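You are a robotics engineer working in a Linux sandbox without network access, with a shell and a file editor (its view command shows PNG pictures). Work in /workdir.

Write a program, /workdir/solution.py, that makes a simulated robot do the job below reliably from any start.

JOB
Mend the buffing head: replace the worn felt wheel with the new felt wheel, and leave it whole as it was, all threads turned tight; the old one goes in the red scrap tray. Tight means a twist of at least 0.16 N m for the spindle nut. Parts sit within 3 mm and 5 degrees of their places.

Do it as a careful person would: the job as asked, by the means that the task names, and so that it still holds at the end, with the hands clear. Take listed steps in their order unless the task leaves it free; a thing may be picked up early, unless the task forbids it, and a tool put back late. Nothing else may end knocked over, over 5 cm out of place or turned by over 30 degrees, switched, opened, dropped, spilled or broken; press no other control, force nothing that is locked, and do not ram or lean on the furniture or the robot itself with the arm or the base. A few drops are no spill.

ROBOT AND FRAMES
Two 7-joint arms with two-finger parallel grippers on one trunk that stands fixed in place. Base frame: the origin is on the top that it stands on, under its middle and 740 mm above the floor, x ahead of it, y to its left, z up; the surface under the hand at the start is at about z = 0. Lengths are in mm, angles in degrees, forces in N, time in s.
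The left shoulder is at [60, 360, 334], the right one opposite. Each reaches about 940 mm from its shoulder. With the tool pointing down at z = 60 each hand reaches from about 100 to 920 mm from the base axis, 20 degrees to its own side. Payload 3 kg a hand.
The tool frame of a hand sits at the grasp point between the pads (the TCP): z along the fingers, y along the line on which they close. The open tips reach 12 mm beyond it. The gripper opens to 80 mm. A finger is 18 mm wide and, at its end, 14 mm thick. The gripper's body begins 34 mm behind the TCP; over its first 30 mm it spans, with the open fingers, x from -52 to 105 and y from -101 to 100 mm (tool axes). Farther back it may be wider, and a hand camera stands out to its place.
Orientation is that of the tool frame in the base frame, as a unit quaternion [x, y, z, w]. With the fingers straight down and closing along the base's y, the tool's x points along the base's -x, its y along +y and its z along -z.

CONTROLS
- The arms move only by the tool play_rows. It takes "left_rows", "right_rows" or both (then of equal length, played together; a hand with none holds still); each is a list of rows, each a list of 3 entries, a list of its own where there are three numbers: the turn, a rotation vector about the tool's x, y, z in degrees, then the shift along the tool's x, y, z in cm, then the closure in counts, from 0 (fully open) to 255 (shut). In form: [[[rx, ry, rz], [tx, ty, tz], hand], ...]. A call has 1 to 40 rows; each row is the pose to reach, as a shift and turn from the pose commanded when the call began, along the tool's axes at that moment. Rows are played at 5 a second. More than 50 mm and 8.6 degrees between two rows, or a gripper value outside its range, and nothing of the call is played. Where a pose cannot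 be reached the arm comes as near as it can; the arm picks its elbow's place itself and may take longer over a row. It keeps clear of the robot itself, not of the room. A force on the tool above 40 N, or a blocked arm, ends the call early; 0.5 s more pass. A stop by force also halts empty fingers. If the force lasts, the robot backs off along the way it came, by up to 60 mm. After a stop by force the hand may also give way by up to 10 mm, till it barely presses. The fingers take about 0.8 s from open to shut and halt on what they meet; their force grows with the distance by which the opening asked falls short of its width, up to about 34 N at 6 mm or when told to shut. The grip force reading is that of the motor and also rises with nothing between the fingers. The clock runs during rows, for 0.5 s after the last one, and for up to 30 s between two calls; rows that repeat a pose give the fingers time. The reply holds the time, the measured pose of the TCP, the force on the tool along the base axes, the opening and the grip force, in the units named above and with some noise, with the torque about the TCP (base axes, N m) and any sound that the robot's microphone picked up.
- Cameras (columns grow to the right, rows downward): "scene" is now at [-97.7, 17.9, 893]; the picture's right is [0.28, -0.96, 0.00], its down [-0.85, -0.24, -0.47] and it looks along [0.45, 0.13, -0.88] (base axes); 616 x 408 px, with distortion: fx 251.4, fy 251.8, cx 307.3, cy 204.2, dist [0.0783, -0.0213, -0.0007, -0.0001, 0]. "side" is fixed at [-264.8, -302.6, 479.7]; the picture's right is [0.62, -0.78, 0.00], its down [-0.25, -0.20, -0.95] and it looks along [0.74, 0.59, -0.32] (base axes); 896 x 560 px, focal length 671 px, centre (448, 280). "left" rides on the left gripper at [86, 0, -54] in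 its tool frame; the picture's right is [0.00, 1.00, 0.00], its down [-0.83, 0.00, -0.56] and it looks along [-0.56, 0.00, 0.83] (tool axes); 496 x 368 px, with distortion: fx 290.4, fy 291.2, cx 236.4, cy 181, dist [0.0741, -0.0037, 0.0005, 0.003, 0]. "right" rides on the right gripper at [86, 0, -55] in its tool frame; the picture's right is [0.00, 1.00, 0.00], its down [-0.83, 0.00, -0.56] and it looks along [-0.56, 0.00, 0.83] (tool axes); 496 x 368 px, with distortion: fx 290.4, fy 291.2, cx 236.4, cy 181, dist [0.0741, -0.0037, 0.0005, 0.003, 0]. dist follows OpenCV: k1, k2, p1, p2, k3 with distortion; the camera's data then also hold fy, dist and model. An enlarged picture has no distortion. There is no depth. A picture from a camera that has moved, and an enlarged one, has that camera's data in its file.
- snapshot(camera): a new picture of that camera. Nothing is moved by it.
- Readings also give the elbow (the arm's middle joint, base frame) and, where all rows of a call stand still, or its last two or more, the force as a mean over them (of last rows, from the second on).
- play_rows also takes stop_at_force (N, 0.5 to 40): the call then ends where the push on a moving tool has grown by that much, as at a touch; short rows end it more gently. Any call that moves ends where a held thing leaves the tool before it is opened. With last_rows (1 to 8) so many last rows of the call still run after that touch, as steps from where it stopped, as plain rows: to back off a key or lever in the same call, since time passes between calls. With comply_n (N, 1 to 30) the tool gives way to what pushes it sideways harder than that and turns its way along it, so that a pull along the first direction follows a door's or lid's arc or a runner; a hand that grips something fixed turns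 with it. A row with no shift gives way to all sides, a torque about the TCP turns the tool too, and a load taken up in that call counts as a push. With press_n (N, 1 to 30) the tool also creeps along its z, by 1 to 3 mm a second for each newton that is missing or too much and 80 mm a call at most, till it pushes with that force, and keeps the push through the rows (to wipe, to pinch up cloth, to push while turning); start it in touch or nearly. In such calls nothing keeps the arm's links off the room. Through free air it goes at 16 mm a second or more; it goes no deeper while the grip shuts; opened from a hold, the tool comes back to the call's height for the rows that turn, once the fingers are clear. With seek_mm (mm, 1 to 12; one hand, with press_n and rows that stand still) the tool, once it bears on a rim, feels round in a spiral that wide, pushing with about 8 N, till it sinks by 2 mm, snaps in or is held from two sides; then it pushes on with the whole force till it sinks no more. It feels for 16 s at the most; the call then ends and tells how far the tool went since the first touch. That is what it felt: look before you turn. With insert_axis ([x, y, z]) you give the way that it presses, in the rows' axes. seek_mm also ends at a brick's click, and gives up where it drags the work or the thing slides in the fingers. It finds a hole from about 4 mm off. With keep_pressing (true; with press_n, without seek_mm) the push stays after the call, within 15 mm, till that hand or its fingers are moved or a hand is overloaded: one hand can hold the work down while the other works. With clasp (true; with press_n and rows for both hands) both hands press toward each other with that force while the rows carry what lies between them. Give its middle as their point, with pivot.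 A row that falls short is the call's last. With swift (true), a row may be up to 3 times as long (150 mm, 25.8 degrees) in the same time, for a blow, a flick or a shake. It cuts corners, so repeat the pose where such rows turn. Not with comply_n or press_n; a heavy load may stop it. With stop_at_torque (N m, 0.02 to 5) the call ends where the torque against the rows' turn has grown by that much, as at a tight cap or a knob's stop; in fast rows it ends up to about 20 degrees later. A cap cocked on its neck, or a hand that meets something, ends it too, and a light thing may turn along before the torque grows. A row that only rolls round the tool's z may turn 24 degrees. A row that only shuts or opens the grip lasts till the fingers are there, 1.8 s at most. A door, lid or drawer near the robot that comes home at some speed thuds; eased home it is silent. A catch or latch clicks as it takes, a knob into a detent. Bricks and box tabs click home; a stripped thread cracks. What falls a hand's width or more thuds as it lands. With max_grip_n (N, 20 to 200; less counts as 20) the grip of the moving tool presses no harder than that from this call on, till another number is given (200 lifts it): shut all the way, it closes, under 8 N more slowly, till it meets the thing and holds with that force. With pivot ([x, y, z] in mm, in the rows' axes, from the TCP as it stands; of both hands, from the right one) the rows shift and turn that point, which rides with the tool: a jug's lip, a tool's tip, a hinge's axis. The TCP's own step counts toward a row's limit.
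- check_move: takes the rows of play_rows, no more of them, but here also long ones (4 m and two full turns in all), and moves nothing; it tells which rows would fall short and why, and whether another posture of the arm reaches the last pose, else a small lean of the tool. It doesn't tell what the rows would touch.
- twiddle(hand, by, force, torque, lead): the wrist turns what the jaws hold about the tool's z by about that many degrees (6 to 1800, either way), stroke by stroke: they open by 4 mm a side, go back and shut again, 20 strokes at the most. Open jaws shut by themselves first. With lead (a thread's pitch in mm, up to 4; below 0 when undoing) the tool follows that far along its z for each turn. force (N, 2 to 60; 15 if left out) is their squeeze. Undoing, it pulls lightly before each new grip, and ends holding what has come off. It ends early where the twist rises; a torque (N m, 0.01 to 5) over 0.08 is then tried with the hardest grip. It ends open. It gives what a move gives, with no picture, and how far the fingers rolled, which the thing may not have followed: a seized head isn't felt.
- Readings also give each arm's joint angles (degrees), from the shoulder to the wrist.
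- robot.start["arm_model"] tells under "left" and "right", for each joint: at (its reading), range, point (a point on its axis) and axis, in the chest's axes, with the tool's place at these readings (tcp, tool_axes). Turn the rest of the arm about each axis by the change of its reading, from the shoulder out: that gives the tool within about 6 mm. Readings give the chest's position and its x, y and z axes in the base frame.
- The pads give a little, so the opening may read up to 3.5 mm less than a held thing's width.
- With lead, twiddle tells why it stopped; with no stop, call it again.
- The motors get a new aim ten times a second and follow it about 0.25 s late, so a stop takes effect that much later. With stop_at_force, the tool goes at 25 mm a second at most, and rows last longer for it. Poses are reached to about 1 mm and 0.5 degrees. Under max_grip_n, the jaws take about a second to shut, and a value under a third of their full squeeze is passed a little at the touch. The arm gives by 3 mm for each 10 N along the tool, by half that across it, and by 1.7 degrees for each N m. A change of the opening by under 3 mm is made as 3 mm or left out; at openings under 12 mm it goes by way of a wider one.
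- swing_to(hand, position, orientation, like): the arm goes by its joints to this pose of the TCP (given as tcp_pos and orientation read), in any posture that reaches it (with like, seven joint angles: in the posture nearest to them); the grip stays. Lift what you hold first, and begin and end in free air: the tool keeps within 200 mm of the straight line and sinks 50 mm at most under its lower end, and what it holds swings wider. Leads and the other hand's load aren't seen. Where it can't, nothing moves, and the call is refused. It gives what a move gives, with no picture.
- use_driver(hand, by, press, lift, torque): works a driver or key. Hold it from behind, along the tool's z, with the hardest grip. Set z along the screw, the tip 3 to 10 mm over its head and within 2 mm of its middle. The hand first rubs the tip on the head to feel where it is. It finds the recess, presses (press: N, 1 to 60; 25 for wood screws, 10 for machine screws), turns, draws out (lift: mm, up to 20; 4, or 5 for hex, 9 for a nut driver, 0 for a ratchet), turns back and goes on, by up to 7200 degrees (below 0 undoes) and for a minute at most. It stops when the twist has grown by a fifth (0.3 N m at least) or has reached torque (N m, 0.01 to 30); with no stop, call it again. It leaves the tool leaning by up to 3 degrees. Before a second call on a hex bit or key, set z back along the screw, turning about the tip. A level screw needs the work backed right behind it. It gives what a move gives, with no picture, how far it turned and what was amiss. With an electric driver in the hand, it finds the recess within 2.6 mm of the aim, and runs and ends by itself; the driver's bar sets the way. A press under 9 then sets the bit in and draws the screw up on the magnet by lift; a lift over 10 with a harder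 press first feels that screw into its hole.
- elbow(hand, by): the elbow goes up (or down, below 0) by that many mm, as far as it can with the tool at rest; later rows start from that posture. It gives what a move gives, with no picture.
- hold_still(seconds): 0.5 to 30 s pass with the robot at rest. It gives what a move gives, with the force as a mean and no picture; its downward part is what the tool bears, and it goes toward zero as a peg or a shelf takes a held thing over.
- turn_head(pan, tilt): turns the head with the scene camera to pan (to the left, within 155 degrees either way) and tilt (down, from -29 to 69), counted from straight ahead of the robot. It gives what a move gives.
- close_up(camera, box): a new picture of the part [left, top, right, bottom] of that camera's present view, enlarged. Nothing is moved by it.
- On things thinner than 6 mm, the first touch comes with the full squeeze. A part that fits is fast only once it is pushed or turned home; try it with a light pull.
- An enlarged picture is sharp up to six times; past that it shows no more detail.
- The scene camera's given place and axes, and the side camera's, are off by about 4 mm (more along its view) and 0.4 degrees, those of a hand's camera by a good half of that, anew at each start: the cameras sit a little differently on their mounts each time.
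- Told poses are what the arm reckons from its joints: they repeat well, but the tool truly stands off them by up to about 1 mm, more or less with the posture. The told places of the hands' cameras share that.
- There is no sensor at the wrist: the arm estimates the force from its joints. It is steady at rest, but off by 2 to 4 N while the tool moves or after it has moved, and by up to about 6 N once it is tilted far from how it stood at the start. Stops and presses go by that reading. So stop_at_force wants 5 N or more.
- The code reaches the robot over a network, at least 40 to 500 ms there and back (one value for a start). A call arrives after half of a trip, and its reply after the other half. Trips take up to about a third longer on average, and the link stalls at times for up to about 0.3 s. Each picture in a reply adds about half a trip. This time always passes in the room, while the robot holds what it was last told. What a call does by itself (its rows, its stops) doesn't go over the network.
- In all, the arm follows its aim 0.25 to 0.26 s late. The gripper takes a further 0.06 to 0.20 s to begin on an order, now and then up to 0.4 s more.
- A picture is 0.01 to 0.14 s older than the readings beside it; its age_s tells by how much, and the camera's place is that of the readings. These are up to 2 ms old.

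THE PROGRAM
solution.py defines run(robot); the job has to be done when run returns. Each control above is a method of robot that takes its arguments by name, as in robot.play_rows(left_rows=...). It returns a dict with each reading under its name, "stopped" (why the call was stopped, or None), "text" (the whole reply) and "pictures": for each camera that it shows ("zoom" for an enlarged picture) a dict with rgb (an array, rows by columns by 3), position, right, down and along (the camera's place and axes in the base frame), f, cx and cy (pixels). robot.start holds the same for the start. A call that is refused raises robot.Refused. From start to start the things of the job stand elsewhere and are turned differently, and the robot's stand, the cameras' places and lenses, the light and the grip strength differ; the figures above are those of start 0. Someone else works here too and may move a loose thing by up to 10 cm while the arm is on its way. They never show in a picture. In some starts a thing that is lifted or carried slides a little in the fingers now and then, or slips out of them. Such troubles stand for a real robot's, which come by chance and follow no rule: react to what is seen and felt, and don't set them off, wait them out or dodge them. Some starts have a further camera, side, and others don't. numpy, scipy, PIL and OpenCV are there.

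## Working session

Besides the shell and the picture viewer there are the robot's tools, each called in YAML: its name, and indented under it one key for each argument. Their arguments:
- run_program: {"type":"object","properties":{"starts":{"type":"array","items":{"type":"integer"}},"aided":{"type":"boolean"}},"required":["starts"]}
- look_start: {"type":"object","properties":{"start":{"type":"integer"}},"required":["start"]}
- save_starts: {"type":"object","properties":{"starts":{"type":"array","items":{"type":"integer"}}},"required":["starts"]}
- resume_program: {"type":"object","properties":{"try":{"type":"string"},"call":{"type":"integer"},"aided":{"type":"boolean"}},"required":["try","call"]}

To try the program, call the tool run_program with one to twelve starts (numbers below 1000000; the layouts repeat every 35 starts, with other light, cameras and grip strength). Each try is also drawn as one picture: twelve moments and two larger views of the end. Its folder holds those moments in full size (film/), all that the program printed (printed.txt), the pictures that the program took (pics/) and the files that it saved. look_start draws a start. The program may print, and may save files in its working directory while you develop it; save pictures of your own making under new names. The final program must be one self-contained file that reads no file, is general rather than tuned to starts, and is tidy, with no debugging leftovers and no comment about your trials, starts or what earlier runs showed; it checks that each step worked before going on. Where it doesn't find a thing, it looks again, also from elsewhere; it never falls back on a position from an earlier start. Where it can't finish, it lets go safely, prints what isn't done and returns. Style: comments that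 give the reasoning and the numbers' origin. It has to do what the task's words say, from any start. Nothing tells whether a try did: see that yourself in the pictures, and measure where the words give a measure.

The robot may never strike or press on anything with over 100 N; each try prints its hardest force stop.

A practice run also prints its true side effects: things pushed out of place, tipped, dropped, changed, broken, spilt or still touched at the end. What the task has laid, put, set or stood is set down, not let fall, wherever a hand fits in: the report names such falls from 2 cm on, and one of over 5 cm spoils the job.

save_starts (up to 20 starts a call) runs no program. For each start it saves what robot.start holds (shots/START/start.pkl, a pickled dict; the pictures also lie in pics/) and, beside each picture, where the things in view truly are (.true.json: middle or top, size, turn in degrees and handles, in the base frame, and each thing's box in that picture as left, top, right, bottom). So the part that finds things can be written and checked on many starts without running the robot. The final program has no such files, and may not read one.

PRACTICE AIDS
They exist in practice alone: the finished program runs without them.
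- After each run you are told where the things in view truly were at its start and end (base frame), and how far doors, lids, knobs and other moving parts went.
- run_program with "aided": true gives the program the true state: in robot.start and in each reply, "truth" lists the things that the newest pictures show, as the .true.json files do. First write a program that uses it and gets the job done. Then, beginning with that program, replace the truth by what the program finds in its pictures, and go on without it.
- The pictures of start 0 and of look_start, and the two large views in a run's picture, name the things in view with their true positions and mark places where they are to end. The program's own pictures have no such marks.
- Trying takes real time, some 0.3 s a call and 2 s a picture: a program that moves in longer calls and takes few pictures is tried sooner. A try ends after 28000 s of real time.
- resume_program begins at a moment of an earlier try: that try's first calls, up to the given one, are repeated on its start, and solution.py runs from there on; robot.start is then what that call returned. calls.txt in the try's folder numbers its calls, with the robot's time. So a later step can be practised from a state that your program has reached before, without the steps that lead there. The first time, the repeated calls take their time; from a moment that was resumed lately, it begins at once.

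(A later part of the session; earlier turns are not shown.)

```bash
cd /workdir && ls && wc -l src/*.py solution.py && diff -r old/src_ctx3b src | head -500
```

```text
dev.py
dr.py
drag1.py
drop1.py
ed.py
f2.py
f3.py
hook1.py
last.sh
lib0.py
m.py
mk.sh
off.py
old
pics
runs
shots
sm.sh
solution.py
src
start0
t1.py
t10.py
t11.py
t12.py
t13.py
t14.py
t15.py
t16.py
t17.py
t18.py
t19.py
t2.py
t20.py
t21.py
t22.py
t23.py
t3.py
t4.py
t5.py
t6.py
t7.py
t8.py
t9.py
tab.py
v
x1.py
   127 src/a_head.py
   333 src/b_see.py
   138 src/c_bench.py
   186 src/d_arm.py
   645 src/e_job.py
  1429 solution.py
  2858 total
diff -r old/src_ctx3b/a_head.py src/a_head.py
6a7,11
> The hand cameras do all the measuring: colour finds a thing, and a fit of its circular
> edges places it. A height map of the bench tells from which side a hand can come.
> Every step starts by looking for its part and ends with a check, so a step that goes
> wrong (a slip, a thing moved by someone) is simply begun again.
> 
diff -r old/src_ctx3b/b_see.py src/b_see.py
9,18c9,18
<     ("mat",    (-1.5, -0.33), (-0.75, -0.10), (-1.6, 0.9)),
<     ("red",    (0.38, 3.0),   (-0.33, 0.40),  (-1.5, 1.5)),
<     ("blue",   (-0.36, -0.08), (-0.04, 0.35), (-0.8, 1.5)),
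<     ("black",  (-0.17, 0.14), (-0.16, 0.17),  (-2.0, 0.55)),
<     ("steel",  (-0.20, 0.17), (-0.20, 0.20),  (0.15, 3.0)),
<     ("yellow", (-0.05, 0.55), (-3.0, -0.70),  (-0.7, 1.8)),
<     ("brass",  (-0.03, 0.45), (-0.95, -0.28), (-0.5, 2.2)),
<     ("brass",  (-0.10, 0.20), (-0.50, -0.16), (0.85, 2.2)),  # bleached by glare
<     ("brown",  (0.03, 0.45),  (-0.50, -0.05), (-1.5, 0.55)),
<     ("cream",  (-0.12, 0.17), (-0.28, 0.12),  (0.60, 3.0)))
---
>     ("mat",    (-1.50, -0.33), (-0.75, -0.10), (-1.60, 0.90)),
>     ("red",    (+0.38, +3.00), (-0.33, +0.40), (-1.50, 1.50)),
>     ("blue",   (-0.36, -0.08), (-0.04, +0.35), (-0.80, 1.50)),
>     ("black",  (-0.17, +0.14), (-0.16, +0.17), (-2.00, 0.55)),
>     ("steel",  (-0.20, +0.17), (-0.20, +0.20), (+0.15, 3.00)),
>     ("yellow", (-0.05, +0.55), (-3.00, -0.70), (-0.70, 1.80)),
>     ("brass",  (-0.03, +0.45), (-0.95, -0.28), (-0.50, 2.20)),
>     ("brass",  (-0.10, +0.20), (-0.50, -0.16), (+0.85, 2.20)),  # bleached by glare
>     ("brown",  (+0.03, +0.45), (-0.50, -0.05), (-1.50, 0.55)),
>     ("cream",  (-0.12, +0.17), (-0.28, +0.12), (+0.60, 3.00)))
21,22c21,22
< GREY_FROM_MAT = np.array([0.60, 0.33, 0.0])
< PLAIN_MAT = np.array([-0.60, -0.38, 4.0])  # the mat under white light
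---
> GREY_FROM_MAT = np.array([0.60, 0.33, 0.0])  # a grey thing's tone less the mat's
> PLAIN_MAT = np.array([-0.60, -0.38, 4.0])    # the mat under white light
72,73c72,73
<         masks = [cv2.inRange(self.tone, *np.array(ranges).T) for name, *ranges in COLOURS if name in colours]
<         return np.any(masks, 0).astype(np.float32)
---
>         return np.any([cv2.inRange(self.tone, *np.array(ranges).T)
>                        for name, *ranges in COLOURS if name in colours], 0).astype(np.float32)
167c167
<     """For each direction of a part's axis, points 'grow' outside the outline that it shows along 'sight'."""
---
>     """For each direction of a part's axis, its outline as seen along 'sight', grown by 'grow'."""
205,206c205,207
<         inside, outside = (np.vstack(middles[:, :, None] + outlines(part, axes, sight, grow)[:, None])
<                            for grow in (-blur, blur))
---
>         inside, outside = (
>             np.vstack(middles[:, :, None] + outlines(part, axes, sight, grow)[:, None])
>             for grow in (-blur, blur))
208c209,210
<         edge = np.abs(view.sample(view.tone, inside) - view.sample(view.tone, outside)).sum(-1) > 0.15
---
>         step = view.sample(view.tone, inside) - view.sample(view.tone, outside)
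>         edge = np.abs(step).sum(-1) > 0.15
241,243c243,246
<     found = min((minimize(lambda x: -score(x[None], False)[0], first, method="Nelder-Mead",
<                           options={"initial_simplex": first + simplex, "xatol": 0.03, "fatol": 2e-4})
<                  for first in [0 * grid[0], *grid[np.argsort(-coarse)[:5]]]), key=lambda fit: fit.fun)
---
>     fits = [minimize(lambda x: -score(x[None], False)[0], first, method="Nelder-Mead",
>                      options={"initial_simplex": first + simplex, "xatol": 0.03, "fatol": 2e-4})
>             for first in [0 * grid[0], *grid[np.argsort(-coarse)[:5]]]]
>     found = min(fits, key=lambda fit: fit.fun)
diff -r old/src_ctx3b/c_bench.py src/c_bench.py
9,11c9,11
<         self.free = np.zeros(GRID.shape[:2], bool)  # bare when it was last seen
<         self.once_free = self.free.copy()           # bare at any time
<         self.foot = self.free.copy()                # under the head's foot
---
>         self.free = np.zeros(GRID.shape[:2], bool)  # cells that were bare when last seen
>         self.once_free = self.free.copy()           # that were bare at any time
>         self.foot = self.free.copy()                # that lie under the head's foot
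29c29,30
<         return at_height(xy, 0) + Rotation.from_euler("z", turn, degrees=True).apply(block(along, across, (z,)))
---
>         axes = np.array([heading(turn), heading(turn + 90), UP])
>         return at_height(xy, 0) + block(along, across, (z,)) @ axes
36c37,40
<         return at_height(point, TRAY_FLOOR if self.in_tray(point) else FOOT[1] * self.foot[cell_of(point)])
---
>         """The point on the tray's floor, the head's foot or the mat that lies under this one."""
>         if self.in_tray(point):
>             return at_height(point, TRAY_FLOOR)
>         return at_height(point, FOOT[1] if self.foot[cell_of(point)] else 0)
40,41c44,46
<         squares = (np.abs((GRID - self.head) @ heading([turn, turn + 90])[:, :2].T).max(-1) < 0.72 * FOOT[0]
<                    for turn in range(0, 90, 5))
---
>         sides = [heading([turn, turn + 90])[:, :2] for turn in range(0, 90, 5)]
>         squares = (np.abs((GRID - self.head) @ each.T).max(-1) < FOOT[0] / 2 ** 0.5 + 1
>                    for each in sides)
43a49,52
>     def beside_head(self):
>         """The cells where a part that shows is loose, and not on the spindle."""
>         return self.head is None or distance_map(self.head) > HOUSING[0]
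> 
75c84
<         xy, match = find_part(view, part, 1 if self.head is None else distance_map(self.head) > HOUSING[0])
---
>         xy, match = find_part(view, part, self.beside_head())
90c99
<         return find_stray(view, part, allowed * ground * (distance_map(self.head) > HOUSING[0]), self.head)
---
>         return find_stray(view, part, allowed * ground * self.beside_head(), self.head)
117,122c126,133
<         """A function that gives the least level distance from sets of points to things over 'floor'."""
<         heights = self.heights(without)
<         levels = np.arange(0, 300, 10)  # a point passes over what ends 4 under its level
<         gaps = CELL * np.array([
<             cv2.distanceTransform((heights <= max(level - 4, floor)).astype(np.uint8), cv2.DIST_L2, 3)
<             for level in levels]).clip(0, 500)
---
>         """A function that gives the least level distance from sets of points to things.
> 
>         A point passes over what ends 4 under its level, or isn't higher than 'floor'.
>         """
>         heights, levels = self.heights(without), np.arange(0, 300, 10)
>         clear = [(heights <= max(level - 4, floor)).astype(np.uint8) for level in levels]
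>         gaps = np.array([cv2.distanceTransform(each, cv2.DIST_L2, 3) for each in clear])
>         gaps = CELL * gaps.clip(0, 500)
diff -r old/src_ctx3b/d_arm.py src/d_arm.py
115c115,116
<         turn = np.array([self.yaw if yaw is None else yaw, self.lean if lean is None else lean]) - start
---
>         turn = np.array([0 if yaw is None else yaw - self.yaw,
>                          0 if lean is None else lean - self.lean])
118c119
<         count = int(max(np.linalg.norm(shift) / step,
---
>         count = int(max(np.linalg.norm(shift) / step,  # and a row may turn by 8.6 at most
120,121c121,122
<         poses = [(self.tcp + done * shift,
<                   attitude(*(start + done * turn)) @ Rotation.from_rotvec((1 - done) * roll).as_matrix())
---
>         poses = [(self.tcp + done * shift, attitude(*(start + done * turn))
>                   @ Rotation.from_rotvec((1 - done) * roll).as_matrix())
179,180c180,182
<             below = self.tcp - (self.load.height + 6) * UP
<             view.clear *= 1 - view.silhouette([cylinder(below, self.load.radius + 4, self.load.height + 10)])
---
>             radius, height = self.load.radius, self.load.height
>             held = cylinder(self.tcp - (height + 6) * UP, radius + 4, height + 10)
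>             view.clear *= 1 - view.silhouette([held])
diff -r old/src_ctx3b/e_job.py src/e_job.py
58c58
<         return sorted(self.arms, key=lambda side: np.linalg.norm(self.arms[side].joints.shoulder - point))
---
>         return ("left", "right") if point[1] > 0 else ("right", "left")
104c104
<             gap = np.minimum(gap[roomy], room((wrists[:, :, None] + WRIST).reshape(len(low), -1, 3)))
---
>             gap = np.minimum(gap[roomy], room(wrists[:, :, None] + WRIST).min(1))
112c112,113
<         return yaws, merit.reshape(yaws.shape) - 0.03 * np.abs(rolls) + np.minimum(apart - 260, 0)[:, None]
---
>         crowding = np.maximum(260 - apart, 0)[:, None]
>         return yaws, merit.reshape(yaws.shape) - crowding - 0.03 * np.abs(rolls)
149c150
<         xy = np.clip(point[:2] + [39, 0], [280, -250], [500, 560])  # the camera is 39 behind the TCP
---
>         xy = np.clip(point[:2] + [39, 0], [280, -250], [500, 560])  # the TCP is 39 past the camera
158,159c159
<         self.bench.loose[part] = None
<         scene = View(self.robot.start["pictures"]["scene"])
---
>         bench, scene = self.bench, View(self.robot.start["pictures"]["scene"])
161,162c161,163
<         self.bench.head = xy if score > HEAD_SCORE else None
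<         self.bench.update(scene)
---
>         bench.head = xy if score > HEAD_SCORE else None
>         bench.loose[part] = None
>         bench.update(scene)
167,169c168,170
<                 self.bench.head, best = xy, score
<             missing = [name for name, place in (("head", self.bench.head), ("tray", self.bench.tray),
<                                                 (part.name, self.bench.loose[part])) if place is None]
---
>                 bench.head, best = xy, score
>             places = {"head": bench.head, "tray": bench.tray, part.name: bench.loose[part]}
>             missing = [name for name, place in places.items() if place is None]
171c172
<                 return self.bench.fit_foot()
---
>                 return bench.fit_foot()
177,178c178,179
<         corners = view.pixels(point + block((-65, 65), (-65, 65), (0,))).clip(0, view.rgb.shape[1::-1])
<         box = np.array([corners.min(0), corners.max(0)], int)
---
>         corners = view.pixels(point + block((-65, 65), (-65, 65), (0,)))
>         box = np.array([corners.min(0), corners.max(0)], int).clip(0, view.rgb.shape[1::-1])
190c191,192
<             for point in (bench.loose.setdefault(part), guess.middle if guess.match > 0.4 else None):
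---
>             likely = bench.loose.setdefault(part), guess.middle if guess.match > 0.4 else None
>             for point in likely:
227,228c229,230
<         top, pitch, _ = fit_rings(arm.close_up(arm.jaws_box), part, top, [heading(arm.yaw), UP, closing],
<                                   [7, 8, 0], closing, 18)
---
>         top, pitch, _ = fit_rings(arm.close_up(arm.jaws_box), part, top,
>                                   [heading(arm.yaw), UP, closing], [7, 8, 0], closing, 18)
277c279,280
<             plan = self.choose(side, lean, part.opening, base[None], part, np.where(askew, -np.inf, 0))
---
>             plan = self.choose(side, lean, part.opening, base[None], part,
>                                np.where(askew, -np.inf, 0))
296,298c299,301
<         worth = (np.minimum(space, 50) + 0.3 * np.linalg.norm(path[..., :2] - self.bench.head, axis=-1)
<                  - 0.3 * path[..., 0])[2:].sum(0)
<         ways = [ways[i] for i in np.argsort(-worth) if passable[i]]
---
>         from_head = np.linalg.norm(path[..., :2] - self.bench.head, axis=-1)
>         worth = (np.minimum(space, 50) + 0.3 * (from_head - path[..., 0]))[2:].sum(0)
>         ways = [ways[i] for i in np.argsort(-worth) if passable[i]][:6]
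301c304,305
<         for way, lean, side in itertools.product(ways[:6], (20, 40, BACK_LEAN, 55, 0), self.sides_for(base)):
---
>         leans = 20, 40, BACK_LEAN, 55, 0  # on top of a part, the hand can lean past MOST_LEAN
>         for way, lean, side in itertools.product(ways, leans, self.sides_for(base)):
397c401
<         """Set the held wheel into the tray. False if this hand can't reach in, or the tray is gone."""
---
>         """Set the held wheel into the tray. False if this hand can't reach in, or it is gone."""
425c429,430
<             plan = self.choose(side, part.lean, lowest.opening, at_height(self.bench.head, lowest.seat)[None], STACK)
---
>             base = at_height(self.bench.head, lowest.seat)
>             plan = self.choose(side, part.lean, lowest.opening, base[None], STACK)
580c585
<             for above in (9, 3):  # the joints have 0.7 of play, which stays put once they run one way
---
>             for above in (9, 3):  # the joints' 0.7 of play stays put once they run one way
```

```bash
cd /workdir && cat src/a_head.py src/b_see.py
```

```text
"""Mend the buffing head.

The spindle carries, from the top: nut, flange, mop, collar and the worn wheel.
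The first four are parked on free bench, the worn wheel goes into the red tray,
the new wheel takes its place and the rest go back in reverse order.

The hand cameras do all the measuring: colour finds a thing, and a fit of its circular
edges places it. A height map of the bench tells from which side a hand can come.
Every step starts by looking for its part and ends with a check, so a step that goes
wrong (a slip, a thing moved by someone) is simply begun again.

Lengths are in mm, angles in degrees, forces in N, all in the base frame.
"""
import contextlib
import itertools
from dataclasses import dataclass
from typing import NamedTuple

import cv2
import numpy as np
from scipy.optimize import minimize
from scipy.spatial.transform import Rotation

UP = np.array([0.0, 0.0, 1.0])


class Stuck(Exception):
    """A step can't be done; the text says why."""


# ------------------------------------------------------------ the job's things

@dataclass(frozen=True)
class Part:
    """A chamfered ring that goes on the spindle. The sizes are measured on the parts."""
    name: str
    colour: str
    radius: float
    height: float
    chamfer: float
    bore: float          # radius of the hole
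    bore_chamfer: float
    seat: float          # height of its underside when it is home on the spindle
    side: str            # the hand that takes it off and puts it on
    lean: float          # that hand's lean from the vertical

    @property
    def opening(self):
        """Of the jaws, to come down round it."""
        return 2 * self.radius + 20

    @property
    def slack(self):
        """How far over its seat it may be measured and still count as home.

        Only the shaft's shoulder could hold it up; under that it slides freely.
        """
        return np.clip((SHOULDER - self.seat) / 2, 3, 8)


# The palm begins 34 behind the TCP, so an upright hand would land on the spindle
# before it reached the collar or a wheel. Leaning by 38, it passes with 6 to spare.
LEAN = 38.0
NUT = Part("spindle nut", "black", 15.8, 15, 0.9, 4.2, 1.1, 162, "right", 0)
FLANGE = Part("clamping flange", "steel", 20, 9.5, 1.1, 5.25, 1.0, 152, "right", 0)
MOP = Part("cotton mop", "yellow", 28.8, 18, 1.2, 5.25, 1.5, 134, "right", 0)
COLLAR = Part("spacer collar", "brass", 12, 16, 0.8, 5.25, 1.0, 118, "left", LEAN)
WORN = Part("worn felt wheel", "brown", 28, 20, 1.0, 5.25, 1.5, 98, "left", LEAN)
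NEW = Part("new felt wheel", "cream", 28, 20, 1.0, 5.25, 1.5, 98, "left", LEAN)

TIP = 177.5       # height of the spindle's tip
SHOULDER = 157.0  # where its thread ends and the 10 mm shaft begins
PITCH = 1.25      # the thread is M8
# The head as upright cylinders (radius, top). The first encloses its square foot.
FOOT, HOUSING, STACK = (99, 8), (54, 78), (30, TIP)
TRAY_SIZE = np.array([130.0, 110.0])
TRAY_RIM, TRAY_FLOOR = 30.0, 4.0


# -------------------------------------------------------------------- geometry

def heading(yaw):
    """Level unit vector(s) at this angle from the base's x."""
    yaw = np.radians(yaw)
    return np.stack([np.cos(yaw), np.sin(yaw), 0 * yaw], -1)


def at_height(point, z):
    return np.array([point[0], point[1], z], float)


def attitude(yaw, lean):
    """Tool axes for fingers that point down and close along a level line.

    The hand leans toward heading(yaw). Its camera is on the opposite side, so a
    lean raises it, and at about 35 it looks straight down.
    """
    angles = np.stack(np.broadcast_arrays(yaw, np.add(lean, 180.0)), -1)
    return Rotation.from_euler("ZY", angles, degrees=True).as_matrix()


def circle(radius, z=0.0, count=24):
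    return radius * heading(np.arange(count) * 360.0 / count) + z * UP


def cylinder(base, radius, height):
    return base + np.vstack([circle(radius), circle(radius, height)])


def block(xs, ys, zs):
    return np.array(list(itertools.product(xs, ys, zs)), float)


def finger_outlines(opening):
    """Both fingers in the tool frame: the pad, then the shank that slopes outward."""
    y = opening / 2
    pad = block((-9, 9), (y, y + 7, y + 14), (12, -5))
    shank = block((-9, 9), (y + 26,), (-25, -34))
    finger = np.vstack([pad, shank])
    return finger, finger * [1, -1, 1]


# The rest of the hand in the tool frame: palm, plug box, camera and wrist flange.
HAND_BODY = np.vstack([block((-20, 20), np.linspace(-102, 102, 13), (-34, -70, -105)),
                       block((-52, -36), (-25, 0, 25), (-45, -65, -85)),
                       block((78, 95, 112), (-13, 13), (-42, -80)),
                       circle(45, -105, 12), circle(45, -150, 12)])


# -------------------------------------------------------------------- pictures

# Colour classes as ranges of log(red/green), log(blue/green) and log brightness.
# The first two count from neutral grey and the third from the green bench mat,
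# which serves as the reference card in every picture.
COLOURS = (
    ("mat",    (-1.50, -0.33), (-0.75, -0.10), (-1.60, 0.90)),
    ("red",    (+0.38, +3.00), (-0.33, +0.40), (-1.50, 1.50)),
    ("blue",   (-0.36, -0.08), (-0.04, +0.35), (-0.80, 1.50)),
    ("black",  (-0.17, +0.14), (-0.16, +0.17), (-2.00, 0.55)),
    ("steel",  (-0.20, +0.17), (-0.20, +0.20), (+0.15, 3.00)),
    ("yellow", (-0.05, +0.55), (-3.00, -0.70), (-0.70, 1.80)),
    ("brass",  (-0.03, +0.45), (-0.95, -0.28), (-0.50, 2.20)),
    ("brass",  (-0.10, +0.20), (-0.50, -0.16), (+0.85, 2.20)),  # bleached by glare
    ("brown",  (+0.03, +0.45), (-0.50, -0.05), (-1.50, 0.55)),
    ("cream",  (-0.12, +0.17), (-0.28, +0.12), (+0.60, 3.00)))
GROUND = ["mat", "red"]          # what a part lies on when it is ready to be gripped
ANY_GROUND = GROUND + ["blue"]   # a fallen one may also lie on the head's foot
GREY_FROM_MAT = np.array([0.60, 0.33, 0.0])  # a grey thing's tone less the mat's
PLAIN_MAT = np.array([-0.60, -0.38, 4.0])    # the mat under white light

CELL = 2.0  # the bench map's grid, which covers what the two hands can reach
CORNER = np.array([-60.0, -420.0])
GRID = CORNER + CELL * np.moveaxis(np.mgrid[:420, :590], 0, -1)


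class View:
    """One picture and its camera. 'error' is the camera's true minus told place."""

    def __init__(self, picture, error=0.0):
        self.rgb = picture["rgb"].astype(np.float32)
        self.eye = np.asarray(picture["position"]) + error
        self.axes = np.array([picture[key] for key in ("right", "down", "along")])
        self.focal = np.array([picture["f"], picture.get("fy", picture["f"])])
        self.centre = np.array([picture["cx"], picture["cy"]])
        self.dist = picture.get("dist")
        self.clear = np.ones(self.rgb.shape[:2], np.float32)  # 0 where the view is blocked

        red, green, blue = cv2.split(cv2.GaussianBlur(self.rgb, (0, 0), 0.8) + 3)
        tone = np.log(np.dstack([red / green, blue / green, (red + green + blue) / 3]))
        mat = (tone[..., 0] < -0.3) & (tone[..., 1] < -0.12)
        mat_tone = np.median(tone[mat], 0) if mat.mean() > 0.02 else PLAIN_MAT
        self.tone = tone - mat_tone - GREY_FROM_MAT

    def pixels(self, points):
        local = (points - self.eye) @ self.axes.T
        # Points far outside the view are held there: the lens formula would fold them back.
        x, y = (np.clip(local[..., i] / np.maximum(local[..., 2], 1), -1.5, 1.5) for i in (0, 1))
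        if self.dist is not None:
            k1, k2, p1, p2, k3 = self.dist
            r2 = x * x + y * y
            gain = 1 + r2 * (k1 + r2 * (k2 + r2 * k3))
            x, y = (x * gain + 2 * p1 * x * y + p2 * (r2 + 2 * x * x),
                    y * gain + 2 * p2 * x * y + p1 * (r2 + 2 * y * y))
        return (np.stack([x, y], -1) * self.focal + self.centre).astype(np.float32)

    def sample(self, image, points):
        """The image's values at a 2-D array of points; 0 outside the picture."""
        return cv2.remap(image, self.pixels(points), None, cv2.INTER_LINEAR)

    def pixel_size(self, point):
        return np.linalg.norm(point - self.eye) / self.focal[0]

    def from_above(self, image, z):
        """The image redrawn on the bench grid, for things at height z."""
        return self.sample(image, np.dstack([GRID, np.full(GRID.shape[:2], z)]))

    def mask(self, colours):
        """1 where the picture has one of these colours."""
        return np.any([cv2.inRange(self.tone, *np.array(ranges).T)
                       for name, *ranges in COLOURS if name in colours], 0).astype(np.float32)

    def silhouette(self, solids):
        """1 where any of these convex solids, given by their corners, shows."""
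        image = np.zeros_like(self.clear)
        for corners in solids:
            hull = cv2.convexHull(np.rint(self.pixels(corners)).astype(np.int32))
            cv2.fillConvexPoly(image, hull, 1)
        return cv2.dilate(image, np.ones((7, 7)))

    def share(self, colours, z, inner, outer):
        """For each grid cell, the share of a level ring round it that has these colours.

        What can't be seen counts as a third, so that it neither proves nor refutes.
        """
        reach = int(outer / CELL) + 1
        radius = CELL * np.hypot(*np.mgrid[-reach:reach + 1, -reach:reach + 1])
        ring = ((radius >= inner) & (radius <= outer)).astype(np.float32)
        evidence = self.from_above((self.mask(colours) - 1 / 3) * self.clear, z)
        return np.clip(cv2.filter2D(evidence, -1, ring / ring.sum()) + 1 / 3, 0, 1)

    def mean_seen(self, values, points):
        """For each row of points, the mean of their values. A quarter may be out of sight."""
        seen = self.sample(self.clear, points)
        return (values * seen).sum(1) / np.maximum(seen.sum(1), 0.75 * seen.shape[1])

    def share_at(self, colours, points):
        """For each row of points, the share that has these colours."""
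        return self.mean_seen(self.sample(self.mask(colours), points), points)


def cell_of(points):
    """Grid indices of points, as a pair of arrays."""
    index = np.rint((np.asarray(points)[..., :2] - CORNER) / CELL).astype(int)
    return tuple(np.moveaxis(np.clip(index, 0, np.array(GRID.shape[:2]) - 1), -1, 0))


def distance_map(point):
    return np.linalg.norm(GRID - point[:2], axis=-1)


def peak(score):
    """The middle of a score map's highest patch, and the score there."""
    best = np.unravel_index(score.argmax(), score.shape)
    patch = (score >= 0.95 * score[best]) & (distance_map(GRID[best]) < 12)
    return GRID[patch].mean(0), score[best]


def peaks(score, count=6):
    """The highest patches of a score map that lie at least 20 apart."""
    for _ in range(count):
        xy, _ = peak(score)
        score = score * (distance_map(xy) > 20)
        yield xy


def find_head(view):
    """Where the spindle stands, and a score: a black nut over a yellow mop over a blue housing.

    The leaflet pictures all three, but only the real head has mat round it.
    """
    return peak(view.share(["black"], TIP, 6, 13) * view.share(["yellow"], FLANGE.seat, 22, 28)
                * view.share(["blue"], HOUSING[1] - 10, 36, 52) * view.share(["mat"], 0, 95, 115))


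def face_share(view, part, bases):
    """0 to 1 for each place: the part's colour shows on its top face, from hole to rim."""
    inset = max(2.5, 1.5 * view.pixel_size(bases[0]))
    return np.min([view.share_at([part.colour], bases[:, None] + circle(radius, part.height))
                   for radius in (8.5, part.radius - inset)], 0)


def likeness(view, part, bases):
    """0 to 1 for each place: the part's face shows, with mat or tray all round it."""
    out, blur = circle(1), max(3, 2.5 * view.pixel_size(bases[0]))
    # Its outline is the lower edge on the side that faces the camera, else the upper one.
    far = (view.eye - bases) @ out.T < 0
    around = bases[:, None] + (part.radius + blur) * out + far[..., None] * part.height * UP
    return face_share(view, part, bases) * view.share_at(GROUND, around)


def find_part(view, part, allowed):
    """The likeliest place for a part lying flat on the allowed cells, and its likeness."""
    score = (allowed * view.share([part.colour], part.height, 7.5, part.radius - 1.5)
             * (1 - view.share([part.colour], part.height, part.radius + 3, part.radius + 9)))
    found = []
    for xy in peaks(score):
        bases = at_height(xy, 0) + block(range(-4, 5), range(-4, 5), (0,))
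        match = likeness(view, part, bases)
        found.append((bases[match >= 0.97 * match.max()].mean(0)[:2], match.max()))
    return max(found, key=lambda each: each[1])


def outlines(part, axes, sight, grow):
    """For each direction of a part's axis, its outline as seen along 'sight', grown by 'grow'."""
    out = circle(1, count=48)[:, :2] @ np.linalg.svd([sight])[2][1:]  # square to the line of sight
    cos = np.abs(axes @ out.T).clip(0, 1)
    tangents = part.radius * np.sqrt(1 - cos ** 2) + part.height / 2 * cos + grow
    return (tangents[:, None] / np.maximum(out @ out.T, 1e-3)).min(2)[..., None] * out


class Stray(NamedTuple):
    """How a part lies that may have fallen."""
    match: float        # 0 to 1, how well the picture bears it out
    middle: np.ndarray
    axis: np.ndarray
    free: bool          # it touches nothing but mat or tray

    @property
    def on_rim(self):
        return self.axis[2] < 0.5


def find_stray(view, part, allowed, head):
    """The likeliest pose of a part that may lie flat, lean on something or stand on its rim."""
    axes = np.vstack([UP, circle(0.5, 0.866, 6), circle(1)[:12]])  # tilts of 0, 30 and 90
    heights = part.radius * np.hypot(*axes.T[:2]) + part.height / 2 * axes[:, 2]
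    # The leaflet is printed in the head's blue, so that is ground only where the head shows.
    at_head = view.silhouette([cylinder(at_height(head, 0), *shape) for shape in (FOOT, HOUSING)])
    ground = np.maximum(view.mask(GROUND), view.mask(["blue"]) * at_head)
    own = view.mask([part.colour]) * (1 - ground)
    # Outside its outline should be ground; something of another colour counts half.
    marks = np.dstack([own, 1 - ground, (ground + 1 - own) / 2])
    core = part.height, 0, 0.8 * part.radius
    score = (allowed * view.share([part.colour], *core) * (1 - view.share(ANY_GROUND, *core))
             * view.share(ANY_GROUND, part.height, part.radius + 5, part.radius + 12))
    shifts, found = block(range(-8, 9, 2), range(-8, 9, 2), (0,)), []
    for xy in peaks(score):
        point = at_height(xy, part.height)
        sight, blur = point - view.eye, max(2.5, 2 * view.pixel_size(point))
        # Each pose has its own height, so it stands elsewhere on the line of sight.
        middles = (point + np.outer(heights - point[2], sight / sight[2]))[:, None] + shifts
        inside, outside = (
            np.vstack(middles[:, :, None] + outlines(part, axes, sight, grow)[:, None])
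            for grow in (-blur, blur))
        within, without = view.sample(marks, inside), view.sample(marks, outside)
        step = view.sample(view.tone, inside) - view.sample(view.tone, outside)
        edge = np.abs(step).sum(-1) > 0.15
        # Highlights may bleach some of its colour, so that weighs less than its shape.
        match = (view.mean_seen(within[..., 0], inside) ** 0.5
                 * view.mean_seen(within[..., 1] * without[..., 2] * edge, outside)
                 * allowed[cell_of(np.vstack(middles))])
        match[:len(shifts)] += 0.02  # in doubt it lies flat
        best = match.argmax()
        axis, shift = divmod(best, len(shifts))
        found.append(Stray(match[best], middles[axis, shift], axes[axis],
                           view.share_at(GROUND, outside[[best]])[0] > 0.9))
    return max(found, key=lambda stray: stray.match)


def find_tray(view):
    """The largest red patch: its middle, its turn, and how far its size is off the tray's."""
    red = view.from_above(view.mask(["red"]) * view.clear, TRAY_RIM - 4) > 0.5
    red = cv2.morphologyEx(red.astype(np.uint8), cv2.MORPH_CLOSE, np.ones((3, 3)))
    count, labels, stats, _ = cv2.connectedComponentsWithStats(red)
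    if count < 2:
        return None, 0, np.inf
    cells = GRID[labels == 1 + stats[1:, cv2.CC_STAT_AREA].argmax()]
    xy, size, turn = cv2.minAreaRect(cells.astype(np.float32))
    if size[0] < size[1]:
        size, turn = size[::-1], turn + 90
    return np.array(xy), turn, np.abs(size - TRAY_SIZE).max()


def best_fit(score, spans, steps):
    """Maximise score(candidates, coarse): over a grid, then finely from its best points and 0."""
    grid = np.array(list(itertools.product(
        *[np.arange(-span, span + step / 2, step) for span, step in zip(spans, steps)])))
    coarse = np.concatenate([score(grid[i:i + 2000], True) for i in range(0, len(grid), 2000)])
    simplex = np.vstack([np.zeros(len(steps)), 0.5 * np.diag(steps)])
    fits = [minimize(lambda x: -score(x[None], False)[0], first, method="Nelder-Mead",
                     options={"initial_simplex": first + simplex, "xatol": 0.03, "fatol": 2e-4})
            for first in [0 * grid[0], *grid[np.argsort(-coarse)[:5]]]]
    found = min(fits, key=lambda fit: fit.fun)
    return found.x, -found.fun


def visible_edges(part, eye):
    """Points on a part's circular edges that show from 'eye', and their outward directions.

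    Both are counted from the middle of its top face.
    """
    out = circle(1, count=48)
    side, above = out @ eye, eye[2]
    bore_end = part.bore * out - (part.height - part.bore_chamfer) * UP
    sight = eye - bore_end
    at_mouth = bore_end + sight * (part.height - 2 * part.bore_chamfer) / sight[:, 2:]
    edges = (  # radius, depth under the top face, where it shows
        (part.radius - part.chamfer, 0, side < np.inf),
        (part.radius, part.chamfer, side + 0.8 * above > part.radius),
        (part.radius, part.height - part.chamfer, side > part.radius + 4),
        (part.bore + part.bore_chamfer, 0, side < np.inf),
        (part.bore, part.bore_chamfer, side < 0.8 * above),
        (part.bore, part.height - part.bore_chamfer, np.hypot(*at_mouth.T[:2]) < part.bore - 0.5))
    return (np.vstack([radius * out[shows] - depth * UP for radius, depth, shows in edges]),
            np.vstack([out[shows] for _, _, shows in edges]))


def fit_rings(view, part, top, shifts, spans, pitch_axis=UP, pitch_span=0.0):
    """Fit a part's circular edges to the picture.

    The middle of its top face is sought from 'top', along the unit vectors 'shifts'
    as far as 'spans', and its pitch about 'pitch_axis' within 'pitch_span'.
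    Returns that middle, the pitch and the mean contrast across the edges.
    """
    points, normals = visible_edges(part, view.eye - top)
    # Edges are felt for this far to each side, in mm: at least a good part of a pixel.
    pixel = view.pixel_size(top)
    gaps = {True: max(0.8, 1.5 * pixel), False: max(0.22, 0.8 * pixel)}
    # Logarithms let edges on the black nut count as much as those on bright steel.
    logs = {coarse: np.log(8 + cv2.GaussianBlur(view.rgb, (0, 0), 0.6 * gap / pixel))
            for coarse, gap in gaps.items()}
    count = len(shifts)

    def score(x, coarse):
        middle = top + x[:, :count] @ np.array(shifts)
        pitch = x[:, count:].sum(1, keepdims=True)
        turn = Rotation.from_rotvec(pitch * pitch_axis, degrees=True).as_matrix()
        inside, outside = (middle[:, None] + (points + gap * normals) @ turn.transpose(0, 2, 1)
                           for gap in (-gaps[coarse], gaps[coarse]))
        step = view.sample(logs[coarse], outside) - view.sample(logs[coarse], inside)
        seen = view.sample(view.clear, outside) * view.sample(view.clear, inside)
        # The root keeps a few strong stray edges from outvoting many faint true ones.
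        contrast = np.linalg.norm(step, axis=-1) ** 0.5
        return (contrast * seen).sum(1) / np.maximum(seen.sum(1), len(points) / 2)

    steps = [1.0] * count
    if pitch_span:
        spans, steps = [*spans, pitch_span], steps + [3.0]
    x, contrast = best_fit(score, spans, steps)
    return top + x[:count] @ np.array(shifts), x[count:].sum(), contrast


# Edges of a fully open finger's dark pad in the tool frame: two ends and the
# direction toward the brighter side. The other finger is its mirror image.
PAD_EDGES = (((9, 41, 9.87), (9, 47.5, 9.87), (0, 0, 1)),
             ((9, 49.55, -4), (9, 49.55, 8), (0, 1, 0)),
             ((7, 49.15, -4.57), (-7, 49.15, -4.57), (0, 1, 0)),
             ((-9, 41, -4.92), (-9, 47, -4.92), (0, 0, -1)))


def camera_error(picture, tcp, axes):
    """How far a hand camera sits off its told place, in tool axes.

    It can be several mm, more than the parts' chamfers forgive. The open fingers
    are a target of known shape at the very distance where precision counts.
    """
    view = View(picture)
    points = np.vstack([np.linspace(a, b, 10) for a, b, _ in PAD_EDGES])
    normals = np.repeat([normal for _, _, normal in PAD_EDGES], 10, axis=0)
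    points, normals = (np.vstack([each, each * [1, -1, 1]]) for each in (points, normals))
    greys = {coarse: cv2.GaussianBlur(view.rgb.mean(2), (0, 0), blur)
             for coarse, blur in ((True, 2.0), (False, 0.7))}

    def score(errors, coarse):
        bright, dark = (
            view.sample(greys[coarse], tcp + (points + gap * normals - errors[:, None]) @ axes.T)
            for gap in np.array([1, -1]) * (1.0 if coarse else 0.35))
        return (np.sign(bright - dark) * np.abs(bright - dark) ** 0.5).mean(1)

    return best_fit(score, [8, 8, 8], [1.0, 1.0, 1.0])[0]
```

```bash
cd /workdir && cat src/c_bench.py src/d_arm.py
```

```text
# --------------------------------------------------------------- the bench map

class Bench:
    """What is known to stand where, and which of the bench is bare mat."""

    def __init__(self):
        self.free = np.zeros(GRID.shape[:2], bool)  # cells that were bare when last seen
        self.once_free = self.free.copy()           # that were bare at any time
        self.foot = self.free.copy()                # that lie under the head's foot
        self.head = None   # xy of the spindle
        self.tray = None   # xy and turn of the scrap tray
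        self.loose = {}    # parts lying about: the middle of the underside, if known

    def placed(self):
        return [(part, base) for part, base in self.loose.items() if base is not None]

    def tray_corners(self):
        xy, turn = self.tray
        return cv2.boxPoints((tuple(xy), tuple(TRAY_SIZE), turn))

    def tray_outline(self):
        """The corners as a polygon to draw on the grid."""
        return np.column_stack(cell_of(self.tray_corners())[::-1]).astype(np.int32)

    def tray_points(self, along, across, z):
        xy, turn = self.tray
        axes = np.array([heading(turn), heading(turn + 90), UP])
        return at_height(xy, 0) + block(along, across, (z,)) @ axes

    def in_tray(self, point):
        return self.tray is not None and cv2.pointPolygonTest(
            self.tray_corners(), tuple(map(float, point[:2])), True) > 10

    def base_under(self, point):
        """The point on the tray's floor, the head's foot or the mat that lies under this one."""
        if self.in_tray(point):
            return at_height(point, TRAY_FLOOR)
        return at_height(point, FOOT[1] if self.foot[cell_of(point)] else 0)

    def fit_foot(self):
        """The head's square foot is turned whichever way leaves the most bare mat outside it."""
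        sides = [heading([turn, turn + 90])[:, :2] for turn in range(0, 90, 5)]
        squares = (np.abs((GRID - self.head) @ each.T).max(-1) < FOOT[0] / 2 ** 0.5 + 1
                   for each in sides)
        self.foot = min(squares, key=lambda square: (square & self.once_free).sum())

    def beside_head(self):
        """The cells where a part that shows is loose, and not on the spindle."""
        return self.head is None or distance_map(self.head) > HOUSING[0]

    def update(self, view):
        """Take in a new picture. Loose things may have been moved since the last one."""
        self.update_tray(view)
        for part in self.loose:
            self.update_part(view, part)

        solids = [cylinder(base, part.radius, part.height) for part, base in self.placed()]
        if self.head is not None:
            solids += [cylinder(at_height(self.head, 0), *shape) for shape in (HOUSING, STACK)]
        if self.tray is not None:
            solids.append(np.array([at_height(corner, z) for corner in self.tray_corners()
                                    for z in (0, TRAY_RIM)]))
        # Bench that is hidden by a known thing keeps what earlier pictures told of it.
        in_sight = view.from_above(view.clear * (1 - view.silhouette(solids)), 0) > 0.99
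        mat = view.from_above(view.mask(["mat"]) * view.clear, 0) > 0.5
        self.free = mat | (self.free & ~in_sight)
        self.once_free |= mat

    def update_tray(self, view):
        if self.tray is not None:
            inner = self.tray_points(np.linspace(-50, 50, 8), np.linspace(-40, 40, 6), TRAY_RIM / 2)
            if view.share_at(["mat"], inner[None])[0] > 0.1:
                self.tray = None  # it has been moved
        # A patch that is cut off at one end can pass for the tray turned by 90,
        # so only a close match replaces what is known.
        xy, turn, error = find_tray(view)
        if error < (14 if self.tray is None else 7):
            self.tray = xy, turn

    def update_part(self, view, part):
        old = self.loose[part]
        xy, match = find_part(view, part, self.beside_head())
        # Corners of other things match by up to two thirds; where it lay before, less will do.
        if match > (0.6 if old is not None and np.linalg.norm(xy - old[:2]) < 10 else 0.75):
            self.loose[part] = self.base_under(xy)
        elif old is not None and view.share(GROUND, 0, 0, part.radius)[cell_of(old)] > 0.7:
            self.loose[part] = None

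    def stray(self, view, part, allowed):
        """How a fallen part lies. It can only be on mat, on the head's foot or in the tray."""
        view.clear *= 1 - view.silhouette([cylinder(at_height(self.head, 0), *STACK)])
        ground = (self.once_free | (distance_map(self.head) < FOOT[0])).astype(np.uint8)
        for other, base in self.placed():
            ground |= distance_map(base) < other.radius + 10
        if self.tray is not None:
            cv2.fillConvexPoly(ground, self.tray_outline(), 1)
        return find_stray(view, part, allowed * ground * self.beside_head(), self.head)

    def heights(self, without):
        """Height of what stands on each cell, leaving out one part or the STACK."""
        known = FOOT[1] * self.foot.astype(np.float32)
        explained = self.free | (cv2.dilate(known, np.ones((7, 7))) > 0)
        rounds = [(part, base, part.radius, base[2] + part.height) for part, base in self.placed()]
        if self.head is not None:
            rounds += [(shape, self.head, *shape) for shape in (HOUSING, STACK)]
        for thing, xy, radius, top in rounds:
            distance = distance_map(xy)
            explained |= distance < radius + 8
            if thing is not without:
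                known[distance < radius] = np.maximum(known[distance < radius], top)
        if self.tray is not None:
            outline = self.tray_outline()
            rim = cv2.polylines(np.zeros_like(known), [outline], True, TRAY_RIM, 2)
            known = np.maximum(known, rim)
            explained |= cv2.dilate(cv2.fillConvexPoly(rim, outline, 1), np.ones((9, 9))) > 0

        # Anything else is taken to rise like the leaflet, the tallest thing about:
        # at 70 degrees from its outline, up to 270.
        unknown = cv2.morphologyEx((~explained).astype(np.uint8), cv2.MORPH_OPEN, np.ones((3, 3)))
        depth = CELL * cv2.distanceTransform(unknown, cv2.DIST_L2, 3)
        return np.maximum(known, unknown * np.minimum(20 + 2.75 * depth, 270))

    def room(self, without=None, floor=0):
        """A function that gives the least level distance from sets of points to things.

        A point passes over what ends 4 under its level, or isn't higher than 'floor'.
        """
        heights, levels = self.heights(without), np.arange(0, 300, 10)
        clear = [(heights <= max(level - 4, floor)).astype(np.uint8) for level in levels]
        gaps = np.array([cv2.distanceTransform(each, cv2.DIST_L2, 3) for each in clear])
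        gaps = CELL * gaps.clip(0, 500)

        def least(points):
            level = np.clip(points[..., 2] // 10, 0, len(levels) - 1).astype(int)
            return gaps[(level, *cell_of(points))].min(-1)
        return least


# -------------------------------------------------------------------- the arms

class Retry(Exception):
    """A step went wrong in a way that a fresh attempt can mend."""


class Joints:
    """One arm's kinematics, to tell beforehand which hand poses come easily."""

    def __init__(self, start, side):
        model = start["arm_model"][side]
        chest, origin = np.array(start["chest axes"]), np.array(start["chest position"])
        self.at, self.limits = np.array(model["at"]), np.array(model["range"])
        self.points = np.array(model["point"]) @ chest + origin
        self.axes = np.array(model["axis"]) @ chest
        self.tcp = np.array(model["tcp"]) @ chest + origin
        self.tool = (np.array(model["tool_axes"]) @ chest).T
        self.shoulder = self.points[0]
        self.first_sense, self.last_sense = np.sign(self.axes[[0, 6], 2])

    def bearing(self, points):
        """Direction from the shoulder. With the last joint at 0 the hand's yaw equals it."""
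        away = np.asarray(points) - self.shoulder
        return np.degrees(np.arctan2(away[..., 1], away[..., 0]))

    def yaw_at(self, points, last_joint):
        """The rough yaw for an angle of the last joint, not wrapped to one turn."""
        return self.bearing(points) + self.last_sense * last_joint

    def forward(self, angles):
        turn, shift = np.eye(3)[None], np.zeros((len(angles), 3))
        points, axes = [], []
        for point, axis, angle in zip(self.points, self.axes, (angles - self.at).T):
            points.append(turn @ point + shift)
            turn = turn @ Rotation.from_rotvec(np.outer(angle, axis), degrees=True).as_matrix()
            axes.append(turn @ axis)
            shift = points[-1] - turn @ point
        return turn @ self.tcp + shift, turn @ self.tool, np.stack(points, 1), np.stack(axes, 1)

    def solve(self, tcps, yaws, lean):
        """For many poses: degrees left to the nearest joint limit (or minus the mm it falls short),
        and points along the forearm and wrist. The elbow is kept upright (joint 3 at 0)."""
        bearing, goal = self.bearing(tcps), attitude(yaws, lean)
        angles = np.tile([0.0, 15, 0, 130, 0, 40, 0], (len(tcps), 1))  # a reach to the bench
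        angles[:, 0], angles[:, 6] = self.first_sense * bearing, self.last_sense * (yaws - bearing)
        for _ in range(25):  # damped least squares; 300 mm weigh as much as a radian
            tcp, tool, points, axes = self.forward(angles)
            miss = np.hstack([(tcps - tcp) / 300,
                              Rotation.from_matrix(goal @ tool.transpose(0, 2, 1)).as_rotvec()])
            slope = np.dstack([np.cross(axes, tcp[:, None] - points) / 300, axes])
            slope[:, 2] = 0
            step = slope @ np.linalg.solve(slope.transpose(0, 2, 1) @ slope + 1e-3 * np.eye(6),
                                           miss[..., None])
            angles = np.clip(angles + np.degrees(step[..., 0]).clip(-20, 20), *self.limits.T)
        margin = np.minimum(angles - self.limits[:, 0], self.limits[:, 1] - angles).min(1)
        forearm = np.linspace(points[:, 3], points[:, 5], 6, axis=1)[:, 3:]
        return margin - 300 * np.linalg.norm(miss, axis=1), np.hstack([forearm, points[:, 6:]])


class Arm:
    """One arm with its hand and camera. A pose is the TCP, a yaw and a lean."""

    def __init__(self, robot, side):
        self.robot, self.side = robot, side
        self.joints = Joints(robot.start, side)
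        self.closure = 0
        self.load = None  # the part in the jaws
        # Idle, it waits ahead of its shoulder and outward, about where it starts.
        shoulder = self.joints.shoulder
        self.rest = np.array([shoulder[0] + 330, shoulder[1] + np.sign(shoulder[1]) * 130, 400])
        self.read(robot.start)
        picture = robot.start["pictures"][side]
        self.camera_error = camera_error(picture, self.tcp, self.axes)
        # The part of the picture that shows a held part: 100 px are 37 mm there.
        u, v = View(picture).pixels(self.tcp).astype(int).tolist()
        self.jaws_box = [u - 110, v - 105, u + 110, picture["rgb"].shape[0]]

    def read(self, reply):
        side = self.side
        self.tcp = np.array(reply[side + "_tcp_pos"])
        self.axes = Rotation.from_quat(reply[side + "_orientation"]).as_matrix()
        self.force = np.array(reply[side + "_force"])
        self.opening = reply[side + "_gripper_width"]
        self.angles = np.array(reply[side + "_joint angles"])
        self.lean = np.degrees(np.arctan2(self.axes[2, 0], -self.axes[2, 2]))
        # Yaw is counted on through whole turns, so that a move never winds the wrist
        # the short way round into its stop.
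        yaw = np.degrees(np.arctan2(-self.axes[0, 1], self.axes[1, 1]))
        self.yaw = yaw + 360 * round((self.joints.yaw_at(self.tcp, self.angles[6]) - yaw) / 360)
        return reply

    def holds(self, part):
        """The pads give, so a held part reads up to 3.5 under its width."""
        return -4.5 < self.opening - 2 * part.radius < 1.5

    def play(self, rows, **stops):
        reply = self.read(self.robot.play_rows(**{self.side + "_rows": rows}, **stops))
        if self.load and not self.holds(self.load):
            raise Retry("it has left the jaws")
        return reply

    def row(self, tcp, axes):
        """A pose as a row. Reckoned from the measured pose, it takes out the last move's error."""
        return [Rotation.from_matrix(self.axes.T @ axes).as_rotvec(degrees=True).tolist(),
                (self.axes.T @ (tcp - self.tcp) / 10).tolist(), self.closure]

    def move(self, tcp, yaw=None, lean=None, step=40.0, guard=None):
        """Go straight to a pose in rows of 'step' mm; True if it was reached.

        With a guard (N) the move is slow and ends at a touch.
        """
        start = np.array([self.yaw, self.lean])
        turn = np.array([0 if yaw is None else yaw - self.yaw,
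                         0 if lean is None else lean - self.lean])
        shift = tcp - self.tcp
        roll = Rotation.from_matrix(attitude(*start).T @ self.axes).as_rotvec()
        count = int(max(np.linalg.norm(shift) / step,  # and a row may turn by 8.6 at most
                        (np.linalg.norm(turn) + np.degrees(np.linalg.norm(roll))) / 7)) + 1
        poses = [(self.tcp + done * shift, attitude(*(start + done * turn))
                  @ Rotation.from_rotvec((1 - done) * roll).as_matrix())
                 for done in np.arange(1, count + 1) / count]
        for first in range(0, count, 40):  # a call takes 40 rows
            batch = poses[first:first + 40]
            reply = self.play([self.row(*pose) for pose in batch],
                              **({"stop_at_force": guard} if guard else {}))
            if (reply["stopped"] or np.linalg.norm(batch[-1][0] - self.tcp) > 8
                    or np.linalg.norm(batch[-1][1] - self.axes) > 0.06):  # 2.4 degrees
                return False
        return True

    def reaches(self, route):
        """Whether the arm can follow these poses without meeting a limit or the robot itself."""
        rows, last = [], np.array([*self.tcp, self.yaw, self.lean])
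        for tcp, yaw, lean in route:
            poses = np.linspace(last, [*tcp, yaw, lean], 7)[1:]
            rows += [self.row(pose[:3], attitude(*pose[3:])) for pose in poses]
            last = poses[-1]
        for before, row in zip(rows, rows[1:]):  # a long row's turn has to be counted on past 180
            turn = np.array(row[0])
            if np.linalg.norm(turn - before[0]) > 180:
                row[0] = (turn * (1 - 360 / np.linalg.norm(turn))).tolist()
        return "fall short" not in self.robot.check_move(**{self.side + "_rows": rows})["text"]

    def raise_elbow(self):
        """Long turns of the wrist swing the elbow out, where the plans don't expect it."""
        if abs(np.sin(np.radians(self.angles[1:3])).prod()) > 0.25:  # some 80 mm off upright
            self.read(self.robot.elbow(hand=self.side, by=400))

    def set_jaws(self, opening):
        self.closure = round(255 * (1 - min(opening, 80) / 80))
        self.load = None
        self.play([[[0, 0, 0], [0, 0, 0], self.closure]] * 2)

    def grip(self, part):
        self.set_jaws(0)
        if not self.holds(part):
            raise Retry(f"the jaws shut to {self.opening:.0f} mm, which isn't its width")
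        self.load = part

    def release(self, part):
        self.set_jaws(2 * part.radius + 14)

    def twiddle(self, **turn):
        """Turn the nut. The jaws end open, or shut on it if it has come off."""
        reply = self.read(self.robot.twiddle(hand=self.side, force=30, **turn))
        self.closure = 255 if self.holds(NUT) else round(255 * (1 - self.opening / 80))
        return reply

    def view(self, picture):
        view = View(picture, self.axes @ self.camera_error)
        view.clear -= view.silhouette(
            [self.tcp + finger @ self.axes.T for finger in finger_outlines(self.opening)])
        return view

    def snapshot(self):
        view = self.view(self.robot.snapshot(camera=self.side)["pictures"][self.side])
        if self.load:
            radius, height = self.load.radius, self.load.height
            held = cylinder(self.tcp - (height + 6) * UP, radius + 4, height + 10)
            view.clear *= 1 - view.silhouette([held])
        return view

    def close_up(self, box):
        return self.view(self.robot.close_up(camera=self.side, box=box)["pictures"]["zoom"])
```

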